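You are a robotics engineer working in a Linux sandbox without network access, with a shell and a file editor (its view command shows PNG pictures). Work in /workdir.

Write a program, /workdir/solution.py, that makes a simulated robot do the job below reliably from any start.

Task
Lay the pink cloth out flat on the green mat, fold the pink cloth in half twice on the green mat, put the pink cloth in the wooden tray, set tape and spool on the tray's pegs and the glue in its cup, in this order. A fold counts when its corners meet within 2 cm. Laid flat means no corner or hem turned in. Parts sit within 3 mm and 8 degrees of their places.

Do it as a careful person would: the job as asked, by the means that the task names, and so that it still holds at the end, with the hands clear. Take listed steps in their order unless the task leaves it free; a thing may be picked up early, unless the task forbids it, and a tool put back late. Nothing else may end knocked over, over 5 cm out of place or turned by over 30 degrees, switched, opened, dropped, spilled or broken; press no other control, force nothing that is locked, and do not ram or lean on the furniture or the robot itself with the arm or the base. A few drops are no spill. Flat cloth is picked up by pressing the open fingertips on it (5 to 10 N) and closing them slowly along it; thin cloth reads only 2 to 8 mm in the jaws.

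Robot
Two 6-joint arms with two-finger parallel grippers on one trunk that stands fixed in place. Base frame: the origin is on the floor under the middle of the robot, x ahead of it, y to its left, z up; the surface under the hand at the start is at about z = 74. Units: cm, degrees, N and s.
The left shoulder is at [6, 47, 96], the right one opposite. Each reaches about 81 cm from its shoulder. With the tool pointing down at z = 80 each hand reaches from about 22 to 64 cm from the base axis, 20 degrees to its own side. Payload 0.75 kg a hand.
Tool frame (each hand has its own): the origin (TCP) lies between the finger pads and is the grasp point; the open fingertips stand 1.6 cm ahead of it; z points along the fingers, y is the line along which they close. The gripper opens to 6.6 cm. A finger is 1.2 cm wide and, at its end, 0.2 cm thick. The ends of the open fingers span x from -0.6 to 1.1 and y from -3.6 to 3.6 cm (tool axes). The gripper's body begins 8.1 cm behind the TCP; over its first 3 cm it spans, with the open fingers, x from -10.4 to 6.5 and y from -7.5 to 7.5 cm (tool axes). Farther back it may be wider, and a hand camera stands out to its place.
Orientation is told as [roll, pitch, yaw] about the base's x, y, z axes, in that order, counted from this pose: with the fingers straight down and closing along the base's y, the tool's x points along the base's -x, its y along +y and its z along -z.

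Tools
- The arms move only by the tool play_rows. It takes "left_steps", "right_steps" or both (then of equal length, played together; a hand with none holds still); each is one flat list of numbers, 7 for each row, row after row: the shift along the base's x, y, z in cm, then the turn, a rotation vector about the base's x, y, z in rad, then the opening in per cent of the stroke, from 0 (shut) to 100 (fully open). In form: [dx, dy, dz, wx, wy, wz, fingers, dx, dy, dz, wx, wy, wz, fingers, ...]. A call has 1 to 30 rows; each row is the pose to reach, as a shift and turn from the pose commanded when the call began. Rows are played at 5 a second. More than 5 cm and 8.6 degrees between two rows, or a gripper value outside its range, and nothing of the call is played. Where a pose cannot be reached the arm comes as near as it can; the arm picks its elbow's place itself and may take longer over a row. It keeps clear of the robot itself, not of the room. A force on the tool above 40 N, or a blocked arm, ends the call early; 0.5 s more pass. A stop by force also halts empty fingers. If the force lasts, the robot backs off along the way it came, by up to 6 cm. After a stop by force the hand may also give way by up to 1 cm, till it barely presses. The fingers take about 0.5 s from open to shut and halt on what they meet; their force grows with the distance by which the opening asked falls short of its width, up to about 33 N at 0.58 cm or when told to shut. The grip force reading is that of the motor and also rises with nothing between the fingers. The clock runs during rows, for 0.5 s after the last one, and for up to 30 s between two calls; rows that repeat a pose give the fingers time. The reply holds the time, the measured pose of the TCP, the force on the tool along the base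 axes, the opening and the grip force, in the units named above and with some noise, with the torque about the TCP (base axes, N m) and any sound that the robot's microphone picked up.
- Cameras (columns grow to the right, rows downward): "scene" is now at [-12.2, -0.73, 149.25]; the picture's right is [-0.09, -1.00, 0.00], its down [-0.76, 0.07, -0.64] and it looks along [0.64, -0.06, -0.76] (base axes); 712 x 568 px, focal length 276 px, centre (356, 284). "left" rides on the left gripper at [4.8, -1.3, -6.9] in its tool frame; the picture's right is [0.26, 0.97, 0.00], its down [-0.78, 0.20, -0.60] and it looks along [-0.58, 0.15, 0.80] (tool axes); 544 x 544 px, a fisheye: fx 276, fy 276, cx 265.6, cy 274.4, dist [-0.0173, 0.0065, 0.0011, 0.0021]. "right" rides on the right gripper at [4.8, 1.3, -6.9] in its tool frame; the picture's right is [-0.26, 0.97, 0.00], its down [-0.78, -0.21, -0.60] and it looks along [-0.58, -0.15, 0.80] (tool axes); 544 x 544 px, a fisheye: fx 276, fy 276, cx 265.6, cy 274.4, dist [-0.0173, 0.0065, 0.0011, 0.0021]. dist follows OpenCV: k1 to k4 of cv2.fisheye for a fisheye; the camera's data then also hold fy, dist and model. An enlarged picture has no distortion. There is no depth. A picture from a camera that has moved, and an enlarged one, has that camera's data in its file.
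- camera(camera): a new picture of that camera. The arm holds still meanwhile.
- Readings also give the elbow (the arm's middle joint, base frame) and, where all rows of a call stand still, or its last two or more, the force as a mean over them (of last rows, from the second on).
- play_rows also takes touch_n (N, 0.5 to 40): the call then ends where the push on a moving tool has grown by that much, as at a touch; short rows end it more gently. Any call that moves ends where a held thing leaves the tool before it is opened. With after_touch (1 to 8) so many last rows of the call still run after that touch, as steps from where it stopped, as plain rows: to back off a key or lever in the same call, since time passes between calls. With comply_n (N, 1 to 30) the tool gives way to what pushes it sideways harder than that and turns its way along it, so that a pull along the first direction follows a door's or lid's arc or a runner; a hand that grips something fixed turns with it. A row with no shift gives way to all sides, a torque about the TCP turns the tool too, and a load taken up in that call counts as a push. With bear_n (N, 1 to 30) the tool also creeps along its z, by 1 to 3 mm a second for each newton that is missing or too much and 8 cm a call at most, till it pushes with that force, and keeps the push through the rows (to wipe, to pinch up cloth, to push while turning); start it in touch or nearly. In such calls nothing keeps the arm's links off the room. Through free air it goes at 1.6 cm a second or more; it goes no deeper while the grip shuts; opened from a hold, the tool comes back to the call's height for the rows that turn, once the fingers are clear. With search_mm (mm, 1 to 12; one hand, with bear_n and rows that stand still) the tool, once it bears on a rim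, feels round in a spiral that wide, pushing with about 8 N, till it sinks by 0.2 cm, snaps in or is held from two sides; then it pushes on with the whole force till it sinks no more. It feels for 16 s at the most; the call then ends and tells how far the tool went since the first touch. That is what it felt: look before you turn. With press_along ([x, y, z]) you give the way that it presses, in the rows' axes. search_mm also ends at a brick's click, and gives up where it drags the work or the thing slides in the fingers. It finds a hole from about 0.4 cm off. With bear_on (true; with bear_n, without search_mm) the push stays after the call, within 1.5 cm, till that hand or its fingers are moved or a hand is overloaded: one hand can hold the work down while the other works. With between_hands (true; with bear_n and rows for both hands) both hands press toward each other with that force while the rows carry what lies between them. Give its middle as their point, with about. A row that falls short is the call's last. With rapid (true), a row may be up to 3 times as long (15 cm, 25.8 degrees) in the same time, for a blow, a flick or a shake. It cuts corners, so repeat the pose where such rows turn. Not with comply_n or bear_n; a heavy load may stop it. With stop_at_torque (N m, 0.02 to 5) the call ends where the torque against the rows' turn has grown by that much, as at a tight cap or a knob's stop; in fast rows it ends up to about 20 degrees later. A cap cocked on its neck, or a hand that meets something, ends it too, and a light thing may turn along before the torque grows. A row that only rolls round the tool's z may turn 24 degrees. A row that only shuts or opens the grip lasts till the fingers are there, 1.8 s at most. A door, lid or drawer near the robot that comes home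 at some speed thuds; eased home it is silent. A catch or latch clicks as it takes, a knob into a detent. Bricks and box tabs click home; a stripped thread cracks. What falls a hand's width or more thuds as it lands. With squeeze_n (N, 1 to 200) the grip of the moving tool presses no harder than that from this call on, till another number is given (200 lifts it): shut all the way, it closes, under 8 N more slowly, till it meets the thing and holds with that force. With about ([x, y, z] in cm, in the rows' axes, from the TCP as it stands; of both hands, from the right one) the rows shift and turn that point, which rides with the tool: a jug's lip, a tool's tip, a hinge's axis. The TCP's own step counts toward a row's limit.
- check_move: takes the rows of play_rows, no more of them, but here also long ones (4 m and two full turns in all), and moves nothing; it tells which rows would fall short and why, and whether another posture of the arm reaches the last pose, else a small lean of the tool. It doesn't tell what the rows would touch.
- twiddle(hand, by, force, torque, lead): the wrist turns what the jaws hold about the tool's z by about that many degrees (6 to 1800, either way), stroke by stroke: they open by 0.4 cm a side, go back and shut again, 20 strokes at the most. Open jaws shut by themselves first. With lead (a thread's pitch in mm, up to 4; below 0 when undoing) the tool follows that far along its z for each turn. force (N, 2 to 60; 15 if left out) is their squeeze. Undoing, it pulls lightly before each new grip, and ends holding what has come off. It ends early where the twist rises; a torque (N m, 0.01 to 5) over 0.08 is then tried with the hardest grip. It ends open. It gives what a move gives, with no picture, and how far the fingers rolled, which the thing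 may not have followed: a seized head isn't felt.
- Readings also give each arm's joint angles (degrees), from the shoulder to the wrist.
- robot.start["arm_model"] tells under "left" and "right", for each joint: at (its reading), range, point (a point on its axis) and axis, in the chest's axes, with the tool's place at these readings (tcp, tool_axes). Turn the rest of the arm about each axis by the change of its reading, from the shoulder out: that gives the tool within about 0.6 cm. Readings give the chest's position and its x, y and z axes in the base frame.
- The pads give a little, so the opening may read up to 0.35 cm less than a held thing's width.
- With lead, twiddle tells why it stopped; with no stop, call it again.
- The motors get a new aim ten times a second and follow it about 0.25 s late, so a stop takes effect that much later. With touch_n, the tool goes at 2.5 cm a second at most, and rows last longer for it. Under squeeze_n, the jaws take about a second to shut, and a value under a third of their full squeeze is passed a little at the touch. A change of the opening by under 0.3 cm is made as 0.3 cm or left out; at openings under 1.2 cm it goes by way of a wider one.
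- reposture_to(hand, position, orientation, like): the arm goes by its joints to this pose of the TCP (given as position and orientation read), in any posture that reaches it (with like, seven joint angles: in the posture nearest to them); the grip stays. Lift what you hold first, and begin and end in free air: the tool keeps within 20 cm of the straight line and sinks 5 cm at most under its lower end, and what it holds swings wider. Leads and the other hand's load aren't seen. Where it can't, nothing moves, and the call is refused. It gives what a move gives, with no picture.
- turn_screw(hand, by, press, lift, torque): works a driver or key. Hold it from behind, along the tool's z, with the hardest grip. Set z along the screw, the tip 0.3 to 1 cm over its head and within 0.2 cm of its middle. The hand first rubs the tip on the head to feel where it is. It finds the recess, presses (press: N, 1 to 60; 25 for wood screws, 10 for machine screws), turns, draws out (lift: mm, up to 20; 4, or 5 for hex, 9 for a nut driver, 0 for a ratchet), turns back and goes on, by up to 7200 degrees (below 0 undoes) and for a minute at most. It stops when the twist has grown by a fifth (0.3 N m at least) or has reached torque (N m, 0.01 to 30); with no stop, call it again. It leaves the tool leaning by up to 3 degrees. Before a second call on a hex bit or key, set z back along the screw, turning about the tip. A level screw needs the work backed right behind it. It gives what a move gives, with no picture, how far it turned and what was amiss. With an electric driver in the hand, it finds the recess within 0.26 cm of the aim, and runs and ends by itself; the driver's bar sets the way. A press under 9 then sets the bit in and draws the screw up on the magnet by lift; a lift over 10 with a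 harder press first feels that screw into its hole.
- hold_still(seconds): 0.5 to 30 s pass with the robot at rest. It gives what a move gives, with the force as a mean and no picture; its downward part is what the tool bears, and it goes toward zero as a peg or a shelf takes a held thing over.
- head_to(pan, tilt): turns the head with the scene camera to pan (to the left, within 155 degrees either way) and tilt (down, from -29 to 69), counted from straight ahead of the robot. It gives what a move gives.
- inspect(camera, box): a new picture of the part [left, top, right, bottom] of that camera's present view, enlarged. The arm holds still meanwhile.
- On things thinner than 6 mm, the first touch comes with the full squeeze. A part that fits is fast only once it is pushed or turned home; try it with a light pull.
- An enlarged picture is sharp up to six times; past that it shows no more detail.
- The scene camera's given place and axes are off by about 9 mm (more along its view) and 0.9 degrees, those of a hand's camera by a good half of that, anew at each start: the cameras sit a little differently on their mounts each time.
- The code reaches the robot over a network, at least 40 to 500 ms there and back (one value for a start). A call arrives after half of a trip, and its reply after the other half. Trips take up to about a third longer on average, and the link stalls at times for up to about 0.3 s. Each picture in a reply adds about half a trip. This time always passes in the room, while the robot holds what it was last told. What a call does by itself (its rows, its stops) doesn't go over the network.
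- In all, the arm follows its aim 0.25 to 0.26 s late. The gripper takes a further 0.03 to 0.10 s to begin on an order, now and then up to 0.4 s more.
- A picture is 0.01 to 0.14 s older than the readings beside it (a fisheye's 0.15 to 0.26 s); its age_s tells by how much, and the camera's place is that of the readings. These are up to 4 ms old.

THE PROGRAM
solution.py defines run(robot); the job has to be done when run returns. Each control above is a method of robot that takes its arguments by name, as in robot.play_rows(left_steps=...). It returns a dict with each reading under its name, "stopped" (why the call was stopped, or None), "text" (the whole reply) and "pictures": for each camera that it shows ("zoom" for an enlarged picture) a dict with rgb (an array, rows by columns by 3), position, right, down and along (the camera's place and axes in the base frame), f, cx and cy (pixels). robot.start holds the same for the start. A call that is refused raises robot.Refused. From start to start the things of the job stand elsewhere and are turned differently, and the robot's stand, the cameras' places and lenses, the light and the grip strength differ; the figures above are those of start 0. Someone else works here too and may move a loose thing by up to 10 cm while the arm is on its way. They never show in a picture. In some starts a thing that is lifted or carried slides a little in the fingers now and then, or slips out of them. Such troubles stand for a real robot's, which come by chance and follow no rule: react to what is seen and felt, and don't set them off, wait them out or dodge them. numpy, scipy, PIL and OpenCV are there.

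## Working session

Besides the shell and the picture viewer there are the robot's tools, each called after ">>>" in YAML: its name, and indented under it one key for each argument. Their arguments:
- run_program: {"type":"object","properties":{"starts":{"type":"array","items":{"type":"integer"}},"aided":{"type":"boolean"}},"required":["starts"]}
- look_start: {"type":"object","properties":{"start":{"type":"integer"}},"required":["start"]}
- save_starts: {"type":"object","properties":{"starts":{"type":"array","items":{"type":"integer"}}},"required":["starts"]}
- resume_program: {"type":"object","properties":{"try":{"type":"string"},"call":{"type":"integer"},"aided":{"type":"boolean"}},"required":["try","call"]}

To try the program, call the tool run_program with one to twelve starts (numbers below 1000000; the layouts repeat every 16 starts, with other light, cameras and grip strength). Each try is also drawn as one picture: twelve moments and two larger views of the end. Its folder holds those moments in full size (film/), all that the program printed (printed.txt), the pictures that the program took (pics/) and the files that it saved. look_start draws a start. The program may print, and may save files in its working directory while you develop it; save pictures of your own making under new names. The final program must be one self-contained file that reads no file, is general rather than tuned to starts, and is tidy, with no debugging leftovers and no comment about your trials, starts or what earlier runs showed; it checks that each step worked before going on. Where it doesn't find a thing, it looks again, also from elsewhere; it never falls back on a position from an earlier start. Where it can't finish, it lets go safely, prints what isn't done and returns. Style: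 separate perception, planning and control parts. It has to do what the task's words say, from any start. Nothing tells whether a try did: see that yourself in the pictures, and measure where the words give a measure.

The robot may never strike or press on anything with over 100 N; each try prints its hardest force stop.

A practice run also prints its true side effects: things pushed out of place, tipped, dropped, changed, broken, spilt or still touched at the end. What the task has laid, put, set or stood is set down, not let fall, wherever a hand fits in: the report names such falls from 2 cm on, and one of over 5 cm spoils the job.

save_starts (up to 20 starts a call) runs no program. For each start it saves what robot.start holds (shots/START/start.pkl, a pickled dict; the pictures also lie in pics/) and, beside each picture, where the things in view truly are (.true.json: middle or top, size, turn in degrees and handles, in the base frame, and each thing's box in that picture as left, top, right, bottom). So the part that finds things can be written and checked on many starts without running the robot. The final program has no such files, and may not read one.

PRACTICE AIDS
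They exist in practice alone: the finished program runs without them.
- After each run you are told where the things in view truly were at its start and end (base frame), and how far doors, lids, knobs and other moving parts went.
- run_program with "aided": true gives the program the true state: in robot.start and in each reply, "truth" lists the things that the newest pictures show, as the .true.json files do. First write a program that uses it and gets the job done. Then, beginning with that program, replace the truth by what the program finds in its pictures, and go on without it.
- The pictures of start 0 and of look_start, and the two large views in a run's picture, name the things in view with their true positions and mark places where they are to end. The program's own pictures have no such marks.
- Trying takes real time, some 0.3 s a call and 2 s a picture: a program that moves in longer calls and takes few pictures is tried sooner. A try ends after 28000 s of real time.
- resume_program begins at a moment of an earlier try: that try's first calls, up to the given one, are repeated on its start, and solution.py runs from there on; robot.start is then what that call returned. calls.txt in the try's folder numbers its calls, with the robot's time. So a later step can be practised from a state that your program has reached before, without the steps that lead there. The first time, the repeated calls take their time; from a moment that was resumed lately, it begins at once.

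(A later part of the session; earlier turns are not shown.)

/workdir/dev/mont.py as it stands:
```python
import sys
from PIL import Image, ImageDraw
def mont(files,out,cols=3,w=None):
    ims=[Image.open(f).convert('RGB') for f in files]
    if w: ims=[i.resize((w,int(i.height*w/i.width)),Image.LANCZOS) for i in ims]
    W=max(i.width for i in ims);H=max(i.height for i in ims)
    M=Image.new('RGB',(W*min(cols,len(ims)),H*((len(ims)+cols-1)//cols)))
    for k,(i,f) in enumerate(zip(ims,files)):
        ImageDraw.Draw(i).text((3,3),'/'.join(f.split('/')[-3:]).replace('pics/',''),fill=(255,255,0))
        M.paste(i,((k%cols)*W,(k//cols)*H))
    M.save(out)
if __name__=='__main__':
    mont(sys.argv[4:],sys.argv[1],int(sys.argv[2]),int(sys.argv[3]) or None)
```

View /tmp/m.png

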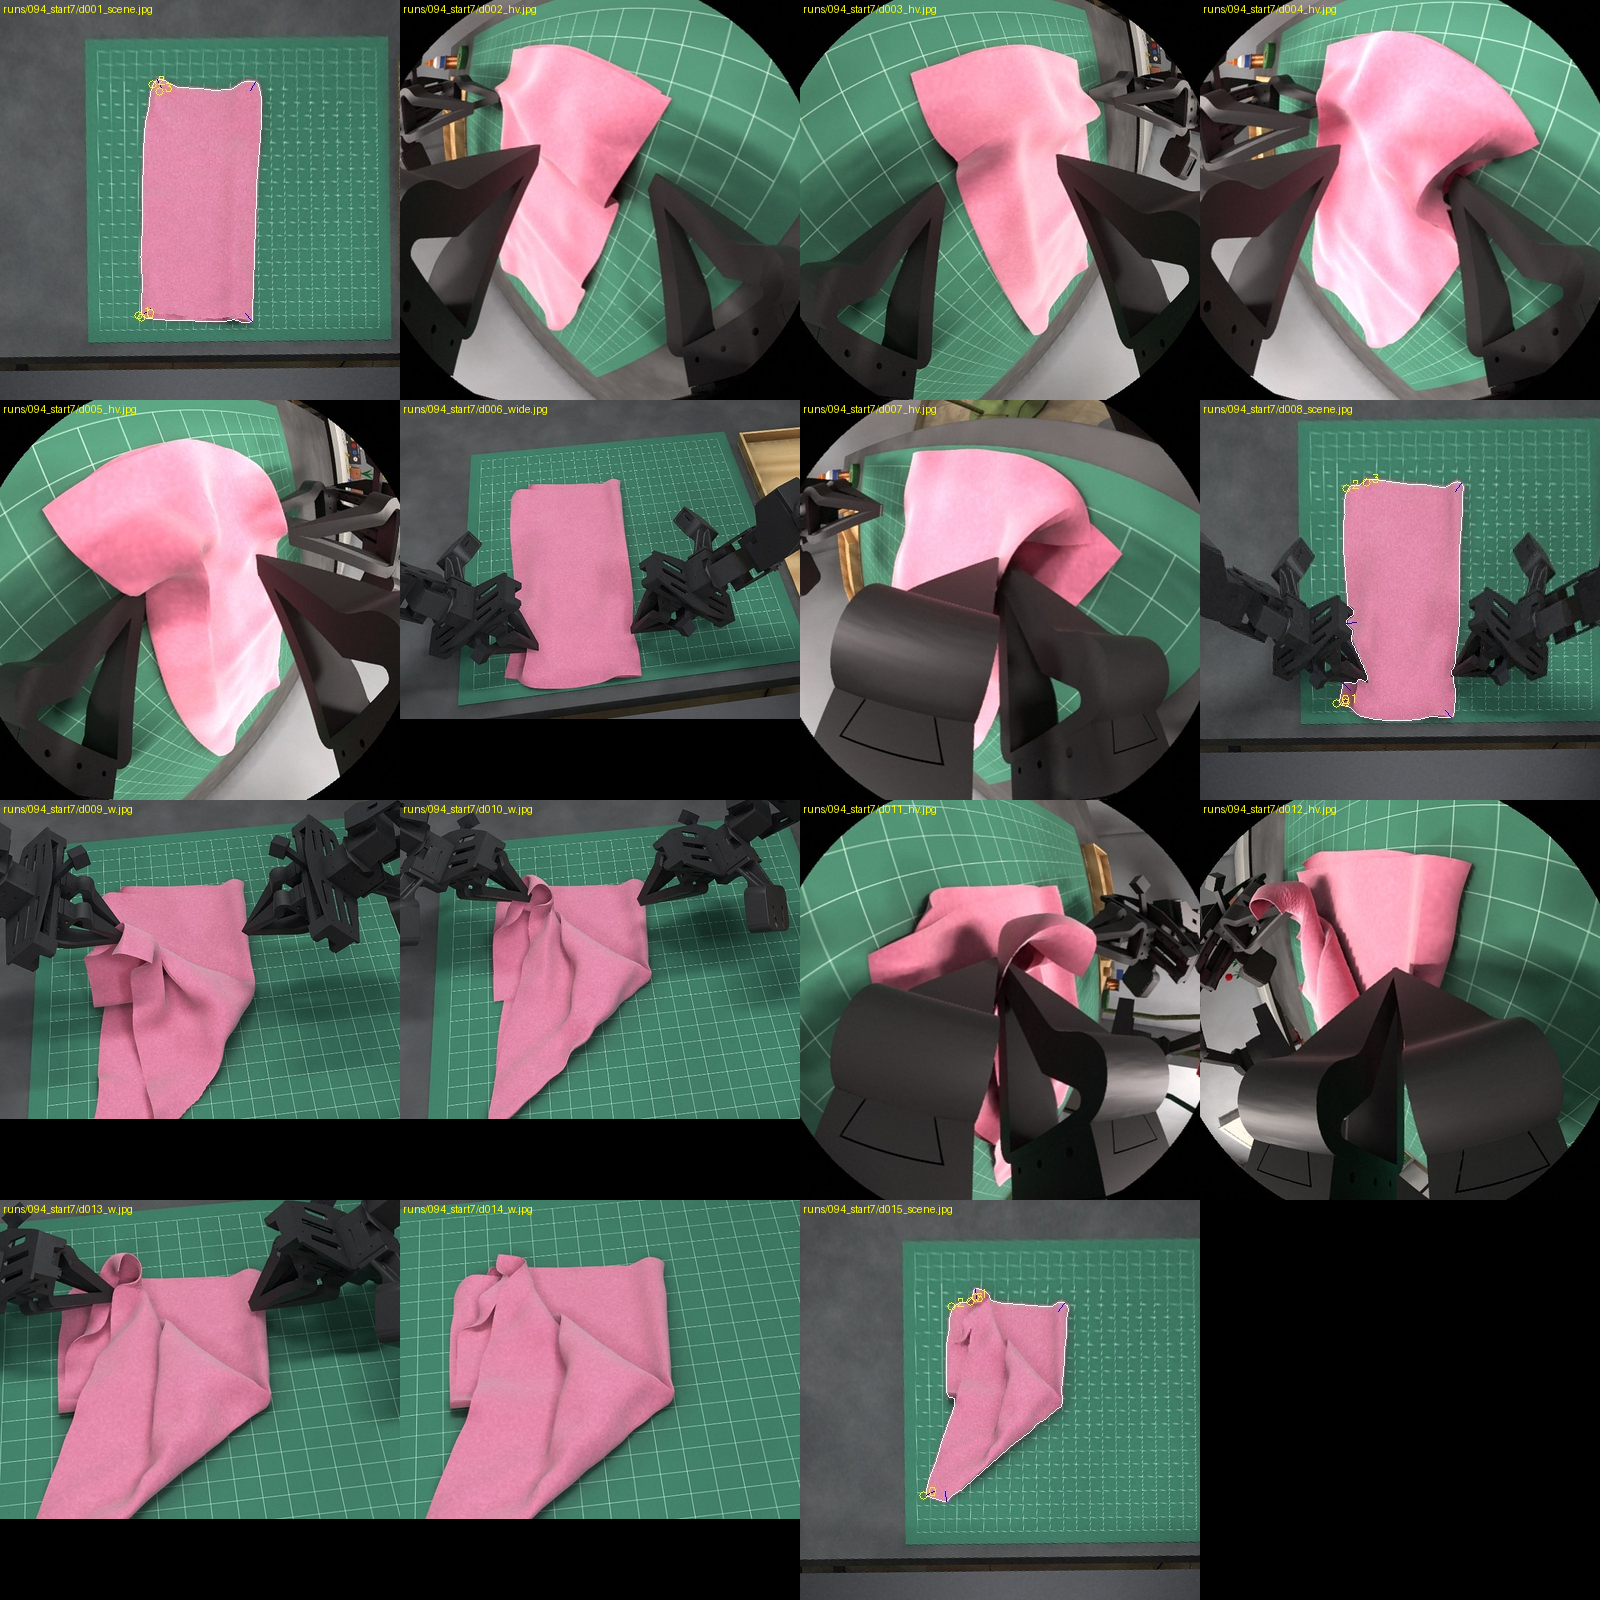

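```bash
cd /workdir && grep -h "folded?" runs/049_start*/log.txt | sed 's/sides.*ext//' | cut -c1-220; for r in 070 074 079 080 082 083; do echo == $r; grep "TC\|folded\|shut\|pinch" runs/${r}_start7/log.txt | cut -c1-200; done; sed -n 77,113p dev/r10.py
```

```text
[138 331s]   folded? 1 flaw 1.29 cover 0.510  18.9 TRUE gap 2.1 rel [[0.1, -35.5, 0.0], [0.0, -1.7, 0.0], [1.2, -0.2, 0.3], [1.1, -33.9, 0.9]]
[243 602s]   folded? 1 flaw 1.37 cover 0.516  19.0 TRUE gap 4.4 rel [[1.4, -0.3, 0.1], [0.7, -2.2, 2.1], [-0.7, -36.1, 0.3], [1.9, -32.6, -0.1]]
[277 738s]   folded? 1 flaw 0.64 cover 0.500  18.6 TRUE gap 3.8 rel [[-0.8, -35.6, 0.6], [1.6, -32.7, 0.0], [0.1, -0.0, 0.0], [-0.4, -0.4, 0.1]]
[300 810s]   folded? 2 flaw 2.10 cover 0.269  14.6 TRUE gap 2.9 rel [[-0.7, -1.8, 0.0], [1.8, -2.4, 1.4], [1.8, -1.1, 0.4], [0.6, -2.0, 1.7]]
[142 337s]   folded? 1 flaw 0.95 cover 0.531  18.8 TRUE gap 2.7 rel [[0.6, -0.6, 0.0], [2.8, -0.0, 1.4], [1.5, -34.6, 0.0], [1.1, -35.5, 0.0]]
[166 397s]   folded? 2 flaw 4.78 cover 0.305  13.6 TRUE gap 20.1 rel [[0.9, 0.6, 0.0], [10.7, 3.1, 2.4], [6.8, -16.5, 0.0], [5.2, -15.4, 0.0]]
[269 656s]   folded? 1 flaw 0.84 cover 0.497  18.2 TRUE gap 4.1 rel [[0.4, -0.6, 0.0], [2.7, -3.7, 1.3], [1.8, -35.9, 0.0], [-1.1, -35.1, 0.0]]
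[296 719s]   folded? 2 flaw 2.40 cover 0.215  13.1 TRUE gap 12.7 rel [[0.4, -2.2, 0.0], [3.1, -3.2, 0.3], [6.2, -12.1, 0.0], [3.6, -14.5, 0.9]]
[81 199s]   folded? 1 flaw 1.26 cover 0.494  19.0 TRUE gap 2.5 rel [[1.8, 0.3, 0.5], [-0.4, -34.0, 0.5], [-0.5, -36.5, 0.2], [1.5, -1.4, 0.0]]
[188 503s]   folded? 1 flaw 0.61 cover 0.490  20.1 TRUE gap 4.6 rel [[1.3, -34.7, 0.0], [3.5, -3.1, 0.0], [0.3, 0.2, 0.1], [1.7, -35.2, 1.2]]
[213 576s]   folded? 2 flaw 0.40 cover 0.241  14.2 TRUE gap 4.7 rel [[-0.3, -1.4, 0.0], [2.1, -3.5, 0.1], [0.2, -0.0, 0.7], [-0.6, -4.6, 0.0]]
[231 611s]   folded? 2 flaw 0.37 cover 0.249  10.0 TRUE gap 3.3 rel [[0.1, -0.7, 0.5], [2.8, -2.6, 0.5], [0.2, -1.0, 1.4], [0.4, -0.3, 0.3]]
[129 332s]   folded? 1 flaw 1.12 cover 0.478  20.6 TRUE gap 3.9 rel [[1.4, -35.9, 0.0], [0.2, -3.4, 0.0], [-0.2, -0.5, 0.2], [3.1, -32.4, 0.0]]
[82 204s]   folded? 1 flaw 1.06 cover 0.499  21.7 TRUE gap 2.4 rel [[2.1, 0.3, 0.1], [0.2, -0.9, 1.0], [-0.0, -35.9, 0.2], [0.3, -34.2, 0.1]]
[184 482s]   folded? 1 flaw 0.33 cover 0.500  20.6 TRUE gap 3.0 rel [[0.2, -35.3, 0.1], [0.3, -0.7, 0.1], [0.2, 0.3, 0.0], [2.3, -33.1, 0.1]]
[210 552s]   folded? 2 flaw 2.46 cover 0.262  17.4 TRUE gap 4.1 rel [[-0.9, -1.7, 0.0], [0.7, -2.4, 1.0], [2.0, -0.4, 1.2], [3.1, -2.3, 0.5]]
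[84 203s]   folded? 1 flaw 0.56 cover 0.487  18.6 TRUE gap 2.3 rel [[0.2, -0.1, 0.0], [1.8, -33.0, 0.9], [0.6, -34.9, 1.5], [0.4, -0.8, 0.9]]
[109 266s]   folded? 2 flaw 7.91 cover 0.334  14.8 TRUE gap 20.3 rel [[20.8, 5.1, 0.0], [18.0, -5.3, -0.1], [0.8, 2.0, 0.0], [0.8, 1.9, 0.8]]
[174 445s]   folded? 1 flaw 0.88 cover 0.495  17.9 TRUE gap 9.0 rel [[0.3, 0.2, 0.0], [0.3, -33.6, 0.3], [0.3, -34.4, 0.6], [8.6, -3.2, 0.0]]
[199 512s]   folded? 2 flaw 3.35 cover 0.275  13.5 TRUE gap 7.5 rel [[-0.3, -0.9, 0.0], [2.0, -7.6, -0.1], [3.3, -1.2, 0.0], [5.3, -0.9, 0.0]]
== 070
[3 195s]   TC strip L [0.3 1.5 0.4] R [-2.3  2.1 -0.5] L-R [-3.1  34.6   0.25] gap 36.6 at [34.55 12.09  0.7 ] [array([32.8, 43.2, 29.3]), array([ 32.9, -43.3,  28.9])] [2.5, 2.5]
[7 211s]   pinch right [49.15 -5.4 ] head 3 tilt 4 swing 0.00 err [0.45 0.15 0.23] roll 0.5 w 0.18 F [-2.0, -2.7, 8.6]
[9 214s]   TC tent L [ 0.5 -0.6 -0.2] R [-1.7  3.4 -0.5] L-R [-4.   32.5   0.55] gap 34.9 at [36.05 10.09  0.8 ] [array([32.6, 43.3, 29.2]), array([49.4, -5.4,  8.3])] [2.5, 0.18]
[15 229s]   TC held L [-0.2 -4.5 -0.4] R [-1.4  4.3 -0.5] L-R [-3.8  29.    0.55] gap 33.7 at [36.05  4.99  0.7 ] [array([44.3, -7.4,  2.2]), array([50. , -6.4,  8.1])] [0.21, 0.18]
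[17 231s]   TC 11 up L [-1.3 -6.8 -0.7] R [-2.7  6.  -0.1] L-R [-4.4 21.1  1. ] gap 28.0 at [34.95  0.99  0.7 ] [array([42.8, -5.6,  9.1]), array([52.4, -4. , 10.8])] [0.21, 0.18]
[19 234s]   TC hang L [ -3.1 -10.2   2. ] R [-6.7  5.4  8.4] L-R [ 2.2  6.8 -1.3] gap 14.7 at [38.75 -7.81  3.9 ] [array([42.9, -6.9, 18.6]), array([53.1, -5. , 18.7])] [0.21, 0.18]
== 074
[5 167s]   pinch left [44.62 10.  ] head -90 tilt 0 swing 0.00 err [-0.46  0.    0.11] roll 0.8 w 0.21 F [-2.6, 2.2, 8.6]
[5 167s]   pinch right [ 45.63 -19.4 ] head 90 tilt 0 swing 0.00 err [-0.2  -0.11  0.16] roll -0.5 w 0.21 F [-2.4, -1.7, 8.1]
[7 171s]   TC start far-near L [-0.9 -1.9 -1.8] R [ 0.6 -2.4  0.2] nearL [55.45 12.99  1.8 ] nearR [ 54.45 -21.61   0.7 ] tips [array([55.5, 10.1, 15.9]), array([ 55. , -20.8,  16.5])] [0.21, 0.21]
[9 175s]   TC end far-near L [ 3.5 -2.   0. ] R [ 1.5 -3.3 -0.5] nearL [49.45 13.39  0.  ] nearR [ 49.85 -20.31   0.5 ] tips [array([35.7, 10.1,  1.7]), array([ 36.7, -20.9,   1.5])] [0.21, 0.21]
[13 183s]   TC free far-near L [ 3.5 -2.   0. ] R [ 1.4 -3.3 -0.5] nearL [49.45 13.49  0.  ] nearR [ 49.75 -20.21   0.5 ] tips [array([32.9, 42.8, 28.8]), array([ 32.7, -43. ,  28.1])] [2.52, 2.52]
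[14 183s]   folded? 1 flaw 1.51 cover 0.502 sides [19.01 36.14 15.91 36.3 ] diag [39.25 41.09] dents [1.68 0.31 0.05 0.46] cham [ 1.89  1.57 -0.13  0.83] ext 21.3 TRUE gap 4.0 rel [[16.0, 0.2, 0.0], [
[16 183s]   TC strip L [-3.5  2.   0. ] R [-1.4  3.3  0.5] L-R [ 0.75 34.35 -0.25] gap 37.0 at [49.45 13.49  0.  ] [array([32.9, 42.8, 28.8]), array([ 32.7, -43. ,  28.1])] [2.52, 2.52]
[23 200s]   TC tent L [-3.9  1.9  0. ] R [-0.9  3.4  0.5] L-R [ 1.   33.35 -0.25] gap 36.0 at [47.15 13.29  0.  ] [array([39.4, -4.7,  7.1]), array([ 32.8, -43.1,  28.3])] [0.96, 2.52]
[30 212s]   TC held L [-3.9  2.   0. ] R [1.7 2.6 1.1] L-R [ 1.6  31.   -0.55] gap 33.3 at [46.35 12.79  0.  ] [array([39.5, -4.8,  7.7]), array([ 41.1, -15.4,   0.2])] [0.96, 0.26]
[35 222s]   TC tent2 L [-3.7  2.4  0. ] R [ 1.8  3.3 -1.5] L-R [ 3.25 31.25 -3.05] gap 34.4 at [47.05 12.59  0.  ] [array([36.7,  7.2, 14.5]), array([ 41.1, -16.2,   4.7])] [2.96, 0.26]
[41 232s]   TC held2 L [-3.3  2.4  0. ] R [ 1.6  3.4 -1.8] L-R [ 2.75 28.1  -3.2 ] gap 31.3 at [46.05  9.99  0.  ] [array([39. , -5.5,  0.4]), array([ 40.9, -15.7,   4.9])] [0.62, 0.26]
[44 236s]   TC hang L [ 1.  -4.4 -1.1] R [ 0.7  4.8 -1.5] L-R [ -1.95  15.   -14.5 ] gap 24.6 at [43.75 -6.01  1.2 ] [array([38.9, -4.9, 17.7]), array([ 41.4, -16.2,  18.4])] [0.6, 0.26]
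[46 240s]   TC start L [ 3.1 -1.4 -1.4] R [-2.8  3.7 -0.8] L-R [-14.65   6.35 -15.4 ] gap 24.8 at [42.65 10.49  0.2 ] [array([39.9,  6.5, 16.8]), array([52.1,  3.5, 17.7])] [0.73, 0.26]
[48 244s]   TC end L [ 4.5 -0.8  2. ] R [-3.2  2.9 -0.1] L-R [-8.15 15.25  2.25] gap 20.9 at [45.05  1.29  3.2 ] [array([36.9, -9.3,  1.9]), array([ 45.8, -16.2,   0.2])] [0.26, 0.23]
[52 253s]   TC free L [ 6.2 -1.2  0.5] R [-4.1  2.  -0.1] L-R [-9.15 16.4   1.5 ] gap 23.0 at [46.65  1.09  1.7 ] [array([32.7, 42.8, 30. ]), array([ 32.8, -43. ,  28.3])] [2.47, 2.55]
[53 253s]   folded? 2 flaw 11.43 cover 0.274 sides [11.71 28.93 18.23 18.02] diag [26.5 27.4] dents [0.55 1.08 0.33 0.42] cham [0.38 3.21 1.69 0.62] ext 16.7 TRUE gap 23.0 rel [[16.4, 1.4, 1.7], [10.2
== 079
[3 72s]   TC strip L [25.9 12.6 -1.9] R [20.2  8.2  0. ] L-R [ 5.05 13.5   0.75] gap 36.9 at [64.25 23.29 -0.2 ] [array([32.6, 42.5, 28.8]), array([36.3,  0.9,  0.6])] [5.95, 4.99]
[10 80s]   TC tent L [25.8 12.6 -1.9] R [20.2  8.2  0. ] L-R [ 5.1  13.5   0.75] gap 36.9 at [64.25 23.29 -0.2 ] [array([39.6, 14. , 12.9]), array([36.6,  0.6,  0.5])] [0.0, 4.99]
== 080
[3 196s]   TC strip L [-0.6  0.5  0. ] R [-1.2  1.   0.5] L-R [ 0.4  34.55 -0.85] gap 35.3 at [48.95 12.39  0.  ] [array([32.9, 42.8, 28.3]), array([ 32.6, -43.1,  28. ])] [2.47, 2.47]
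[10 212s]   TC tent L [-0.3  0.5  0. ] R [-1.2  1.   0.4] L-R [ 1.65 33.65 -0.8 ] gap 34.4 at [48.55 12.39  0.  ] [array([37.3, -4.6,  5.5]), array([ 32.6, -43.1,  28.2])] [0.23, 2.47]
[20 228s]    shut [(array([46.3 , -4.53, 74.44]), 5.59)]
[21 228s]   TC held L [-0.3  0.6  0. ] R [-1.3  1.   0.5] L-R [ 1.   32.6  -0.75] gap 33.4 at [48.05 12.09  0.  ] [array([37.5, -4.8,  6.2]), array([46.3, -4.5,  0.1])] [0.23, 5.59]
[26 236s]   TC tent2 L [-0.7  2.1  0. ] R [-2.1 -1.1  1.1] L-R [ 0.6  29.7  -0.55] gap 31.3 at [48.75 11.09  0.  ] [array([33.3, -5.2, 12.1]), array([46.2, -4.3,  4.6])] [6.6, 1.04]
[34 245s]    shut [(array([33.42, -5.43, 83.54]), 0.0)]
[35 245s]   TC held2 L [-0.8  2.2  0. ] R [-2.3 -1.5  1.1] L-R [ 0.45 29.45 -0.55] gap 31.3 at [48.75 11.09  0.  ] [array([33.4, -5.4,  9.2]), array([46.3, -4.2,  4.9])] [0.0, 1.04]
[37 249s]   TC hang L [-1.9 14.8 -3.2] R [ -4.7 -17.9  -0.8] L-R [-0.2  15.25  0.1 ] gap 31.6 at [48.65 11.29  0.  ] [array([32.6, -5.1, 17.1]), array([47.4, -4.1, 17.3])] [0.0, 1.04]
[39 253s]   TC start L [-6.1 23.3 -2.2] R [-6.9 -8.3  0.4] L-R [ 0.6 15.8  0.2] gap 31.6 at [48.45 11.29  0.  ] [array([47.2,  4.7, 17.2]), array([52. , -9.4, 16.5])] [0.0, 0.99]
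[41 257s]   TC end L [-3.3 25.8  0.1] R [-5.  -7.   1.1] L-R [ 0.25 15.2  -0.5 ] gap 31.6 at [48.55 11.29  0.1 ] [array([35. , -0.3,  6.5]), array([ 40.3, -13.7,   8.2])] [0.0, 0.99]
== 082
[4 217s]   TC strip L [ 1.   1.1 -0.7] R [0.3 0.4 0. ] A-B [34.25 -2.45  0.75] gap 34.9 at [64.15  4.79  0.4 ] [array([32.2, 43.1, 28.3]), array([ 32.5, -43.4,  28.4])] [0.0, 0.0]
[11 233s]   TC tent L [ 0.9  1.3 -0.4] R [0.5 0.2 0. ] A-B [32.7  -2.15  0.7 ] gap 33.4 at [62.75  2.69  0.5 ] [array([32.2, 43.1, 28.5]), array([45.8, -8.9,  4.5])] [0.0, 0.26]
[17 251s]    shut [(array([46.55,  0.77, 74.56]), 0.29)]
[18 251s]   TC held L [-3.9  3.2 -1.1] R [1.6 0.3 0. ] A-B [26.45 -1.15  0.55] gap 29.3 at [56.85  5.49  0.  ] [array([46.6,  0.8,  0.3]), array([45.8, -8.9,  4.8])] [0.29, 0.26]
[23 260s]   TC tent2 L [-3.7  3.3 -1.1] R [1.7 0.1 0. ] A-B [25.2  -1.2   0.55] gap 28.1 at [56.65  6.19  0.  ] [array([46.4,  1. ,  3.6]), array([ 45.9, -17.7,   9.2])] [0.29, 6.6]
[28 275s]    shut [(array([ 46.36, -10.16,  74.63]), 0.29)]
[29 275s]   TC held2 L [-3.6  3.4 -1.1] R [1.7 0.4 0. ] A-B [24.85  0.6   0.55] gap 27.5 at [56.75  6.39  0.  ] [array([46.8,  1.2,  4. ]), array([ 46.4, -10.2,   0.3])] [0.29, 0.29]
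[31 279s]   TC hang L [-2.   3.9  3.5] R [ 0.2 -0.5  2. ] A-B [1.5  1.7  1.55] gap 5.6 at [46.45  5.09  5.8 ] [array([46.7,  1.5, 17.7]), array([ 46.2, -11.3,  17. ])] [0.29, 0.23]
[34 285s]   TC end L [-3.1  3.9 -1.2] R [-3.1 -1.1 -0.1] A-B [0.1  2.   0.65] gap 5.1 at [44.35  5.99  0.  ] [array([36.6,  2.4,  2.9]), array([ 37.1, -12.8,   2. ])] [0.29, 0.21]
[38 292s]   TC free L [-2.9  3.8 -1.2] R [-3.1 -1.1 -0.1] A-B [0.2  2.05 0.65] gap 4.9 at [44.55  5.99  0.  ] [array([32.6, 42.5, 28.8]), array([ 32.1, -42. ,  28. ])] [2.47, 2.5]
[39 292s]   folded? 2 flaw 2.39 cover 0.269 sides [18.97 17.81 17.83 19.89] diag [26.83 25.8 ] dents [0.34 0.09 0.6  1.7 ] cham [2.88 0.37 1.03 0.6 ] ext 19.8 TRUE gap 4.9 rel [[18.7, 0.1, 0.0], [15.6
== 083
[4 217s]   TC strip L [ 1.   1.1 -0.7] R [0.3 0.4 0. ] A-B [34.25 -2.45  0.75] gap 34.9 at [64.15  4.79  0.4 ] [array([32.2, 43.1, 28.3]), array([ 32.5, -43.4,  28.4])] [0.0, 0.0]
[11 233s]   TC tent L [ 1.   1.3 -0.4] R [0.6 0.2 0. ] A-B [32.9  -1.85  0.7 ] gap 33.7 at [62.75  2.79  0.5 ] [array([32.2, 43.1, 28.5]), array([45.7, -8.9,  4.4])] [0.0, 0.26]
[17 250s]    shut [(array([46.6 ,  0.78, 74.55]), 0.29)]
[18 250s]   TC held L [-0.5  1.3 -1.1] R [1.7 0.3 0. ] A-B [28.   -1.6   0.55] gap 29.2 at [60.05  3.99  0.  ] [array([46.6,  0.8,  0.2]), array([45.8, -9. ,  4.8])] [0.29, 0.26]
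[20 253s]   TC hang L [-0.4  1.9  1. ] R [0.  0.6 1.7] A-B [ 4.3  -0.35  0.45] gap 4.9 at [48.95 -0.71  3.2 ] [array([46.5,  1.6, 16.5]), array([46. , -9.3, 20.3])] [0.29, 0.26]
[23 260s]   TC end L [-0.8  3.3 -1.2] R [-4.3  0.5  0. ] A-B [2.95 0.6  0.6 ] gap 5.8 at [47.05  2.69  0.  ] [array([34.9,  0.5,  2.1]), array([ 35.7, -10.4,   2.4])] [0.29, 0.26]
[28 270s]   TC free L [-0.8  3.4 -1.2] R [-4.2  0.5  0. ] A-B [2.9  0.65 0.6 ] gap 5.7 at [47.05  2.79  0.  ] [array([33. , 42.8, 28.6]), array([ 32.8, -42.7,  28. ])] [2.47, 2.55]
[29 270s]   folded? 2 flaw 1.48 cover 0.217 sides [15.65 17.79 17.71 15.  ] diag [25.03 21.52] dents [0.26 0.08 1.11 0.26] cham [ 1.11  1.    2.28 -0.16] ext 17.5 TRUE gap 5.7 rel [[14.1, -2.5, 0.0], 
def astride(rig, side, place, force, back):
    rig.go(side, *[place.moved(at(2.0 * back, rise)) for rise in (12.0, 6.0)], opening=STROKE, settle=1)
    rig.go(side, place.moved(0.6 * UP), speed=1.5, settle=1); rig.reach(side, place.moved(0.6 * UP), 0.3, tries=1); hv(rig, side)
    if force: rig.press({side: np.zeros(2)}, force, 0.0)
    else: rig.fingers([side], *np.linspace(5.5, 0.0, 6), 0.0)
    print("astride", side, rig.tips(side) - place.p, rig.width(side))

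def f2(w, h=8.0, push=4.2, inset=2.5, force=3.0, regrip=True, drag=6.0, pull=0.0, stretch=1.0):
    rig = w.rig; sh = Sheet(w.look(), rig.mat); M = sh.edge_middle(1); N = sh.edge_middle(3); along = unit(N - M); tc2(rig, "strip")
    place = scoop_place(rig.arms["left"], M, along, 30.0, 3.5)
    rig.go("left", place.moved(8.0 * UP), place, opening=3.5, settle=2); rig.reach("left", place, 0.3, tries=1)
    rig.press({"left": push * along}, 2.0); hv(rig, "left")
    rig.fingers(["left"], 2.0, 1.0, 0.0, 0.0)
    rig.go("left", rig.place("left").at_height(MAT_Z + h).moved(at(-pull * along, 0)), speed=1.5, settle=2); tc2(rig, "tent", True)
    tent = Sheet(w.look(), rig.mat); N = tent.edge_middle(3)
    pin = pinch_at(rig.arms["right"], N - inset * along, bearing(along), STROKE); print("pin", pin.middle, pin.place.tilt, rig.tips("left"))
    astride(rig, "right", pin.place, force, along); tc2(rig, "held")
    if regrip:
        rig.follow({"right": [rig.place("right").at_height(MAT_Z + 5.0)], "left": [rig.place("left").at_height(MAT_Z + 3.0)]}, speed=1.5)
        rig.fingers(["left"], 3.0); g = rig.tips("left")[:2]
        rig.go("left", rig.place("left").moved(at(-4.0 * along, 0.5)), rig.place("left").moved(at(-4.0 * along, 12)), speed=1.5)
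        rig.go("left", rig.place("left")._replace(p=at(g + [-3.0, 12.0], MAT_Z + 14), heading=0.0, roll=0.0, tilt=28.0)); tc2(rig, "tent2", True)
        astride(rig, "left", Place(at(g, MAT_Z + 0.3), bearing(along), 28.0), force, -along); tc2(rig, "held2")
    pair = Pair(rig); pair.tilts = {s: rig.aim[s].tilt for s in SIDES}
    pair.span = norm(rig.tips("left") - rig.tips("right")) + stretch
    extra = (0.0 if regrip else 30.0) * toward(pair.way + 180.0)
    def P(m, z, way, lean=np.zeros(2), up=0.0 if regrip else 2.5):
        a, b = pair.places(m, z, way, lean), pair.places(m, z + up, way, lean + extra); return {"left": b["left"], "right": a["right"]}
    pair.follow(P(pair.middle, 9.0, pair.way), speed=2.5, settle=1)
    pair.follow(P(pair.middle, 18.3, pair.way), speed=2.5, settle=3); tc2(rig, "hang", True)
    way = 160.0; back = toward(way - 90.0); end = spot_on_mat(rig.mat, (42.5, -7.2), CLOTH / 3) - back * 7.25; lean = 28.0 * back
    pair.follow(P(end + (14.5 + drag) * back, 17.0, way), speed=2.5, settle=3); tc2(rig, "start")
    pair.follow(P(end + (drag + 1.5) * back, 3.8, way, lean), P(end, 1.2, way, lean, 0.0 if regrip else 0.8), speed=2.0, settle=1); tc2(rig, "end")
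    rig.fingers(SIDES, 2.5)
    if not regrip: rig.go("left", rig.place("left").moved(at(3.5 * toward(way), 1.0)), speed=1.0)
    pair.follow(*[{s: rig.place(s).moved(at(-2.5 * back, rise)) for s in SIDES} for rise in (2.5, 8.0)], speed=1.5)
    rig.park(*SIDES); tc2(rig, "free", True); Sheet(w.look(), rig.mat).flaw_as_folded(2)
```

```bash
cd /workdir && python3 dev/mont.py /tmp/m.png 3 540 runs/088_start7/d004* runs/088_start7/d005* runs/088_start7/d006* runs/094_start7/d002* runs/094_start7/d004* runs/091_start7/d005*; grep -h "scooped\|under\|TC" runs/085_start7/log.txt runs/086_start7/log.txt | cut -c1-220
```

```text
[1 217s] over(w),under(w,[(2.5,45,3.5,2.8,False)])
[7 233s]   TC shifted L [ 0.9  1.2 -0.6] R [ 0.5  0.5 -0.1] A-B [34.8  -0.15  0.85] gap 35.5 at [63.65 15.99  0.5 ] [array([32.3, 43.7, 27.2]), array([ 32.9, -43. ,  28.4])] [0.0, 0.0]
[22 262s]   TC lift L [ 0.9  1.2 -0.6] R [ 0.4  0.4 -0.1] A-B [34.75  0.    0.85] gap 35.4 at [63.65 15.99  0.5 ] [array([30. , 13.1,  4.3]), array([ 32.8, -43. ,  27.7])] [0.0, 0.0]
[29 268s]   TC end L [ 0.9  1.2 -0.6] R [ 0.5  0.6 -0.1] A-B [34.8  -0.9   0.95] gap 35.5 at [63.65 15.99  0.5 ] [array([30.4, 21. , 13.4]), array([ 32.7, -43.2,  27.6])] [2.0, 0.0]
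[1 217s] over(w,3.4),under(w,[(3,45,3.5,2.8,False),(3,30,3.5,2.8,False),(8,18,3.5,2.8,False)])
[7 233s]   TC shifted L [ 0.9  1.2 -0.6] R [ 0.4  0.4 -0.1] A-B [34.65  0.6   0.75] gap 35.3 at [63.65 16.79  0.4 ] [array([32.2, 43.7, 27.3]), array([ 32.8, -43. ,  28.4])] [0.0, 0.0]
[20 264s]   TC lift L [ 0.9  1.2 -0.6] R [ 0.4  0.4 -0.2] A-B [34.55  0.7   0.8 ] gap 35.2 at [63.65 16.79  0.4 ] [array([30.7, 13.3,  3.8]), array([ 32.7, -43.1,  27.7])] [0.0, 0.0]
[39 314s]   TC lift L [ 1.   1.2 -0.5] R [0.5 0.7 0. ] A-B [34.65 -1.75  0.95] gap 35.4 at [63.75 16.59  0.5 ] [array([29.9, 14.8,  4.3]), array([ 32.9, -43.2,  27.7])] [0.0, 0.0]
[56 351s]   TC lift L [ 1.   1.1 -0.5] R [0.7 0.8 0. ] A-B [34.75 -2.35  0.95] gap 35.6 at [63.75 16.49  0.5 ] [array([35.8, 15.2,  2.6]), array([ 32.8, -42.9,  27.7])] [0.0, 0.0]
[62 361s]   TC end L [ 1.2  1.  -0.6] R [0.7 0.7 0. ] A-B [34.05 -7.45  1.  ] gap 35.6 at [63.75 16.39  0.5 ] [array([32.8, 43. , 28.3]), array([ 32.5, -43.4,  27.7])] [2.0, 0.0]
```

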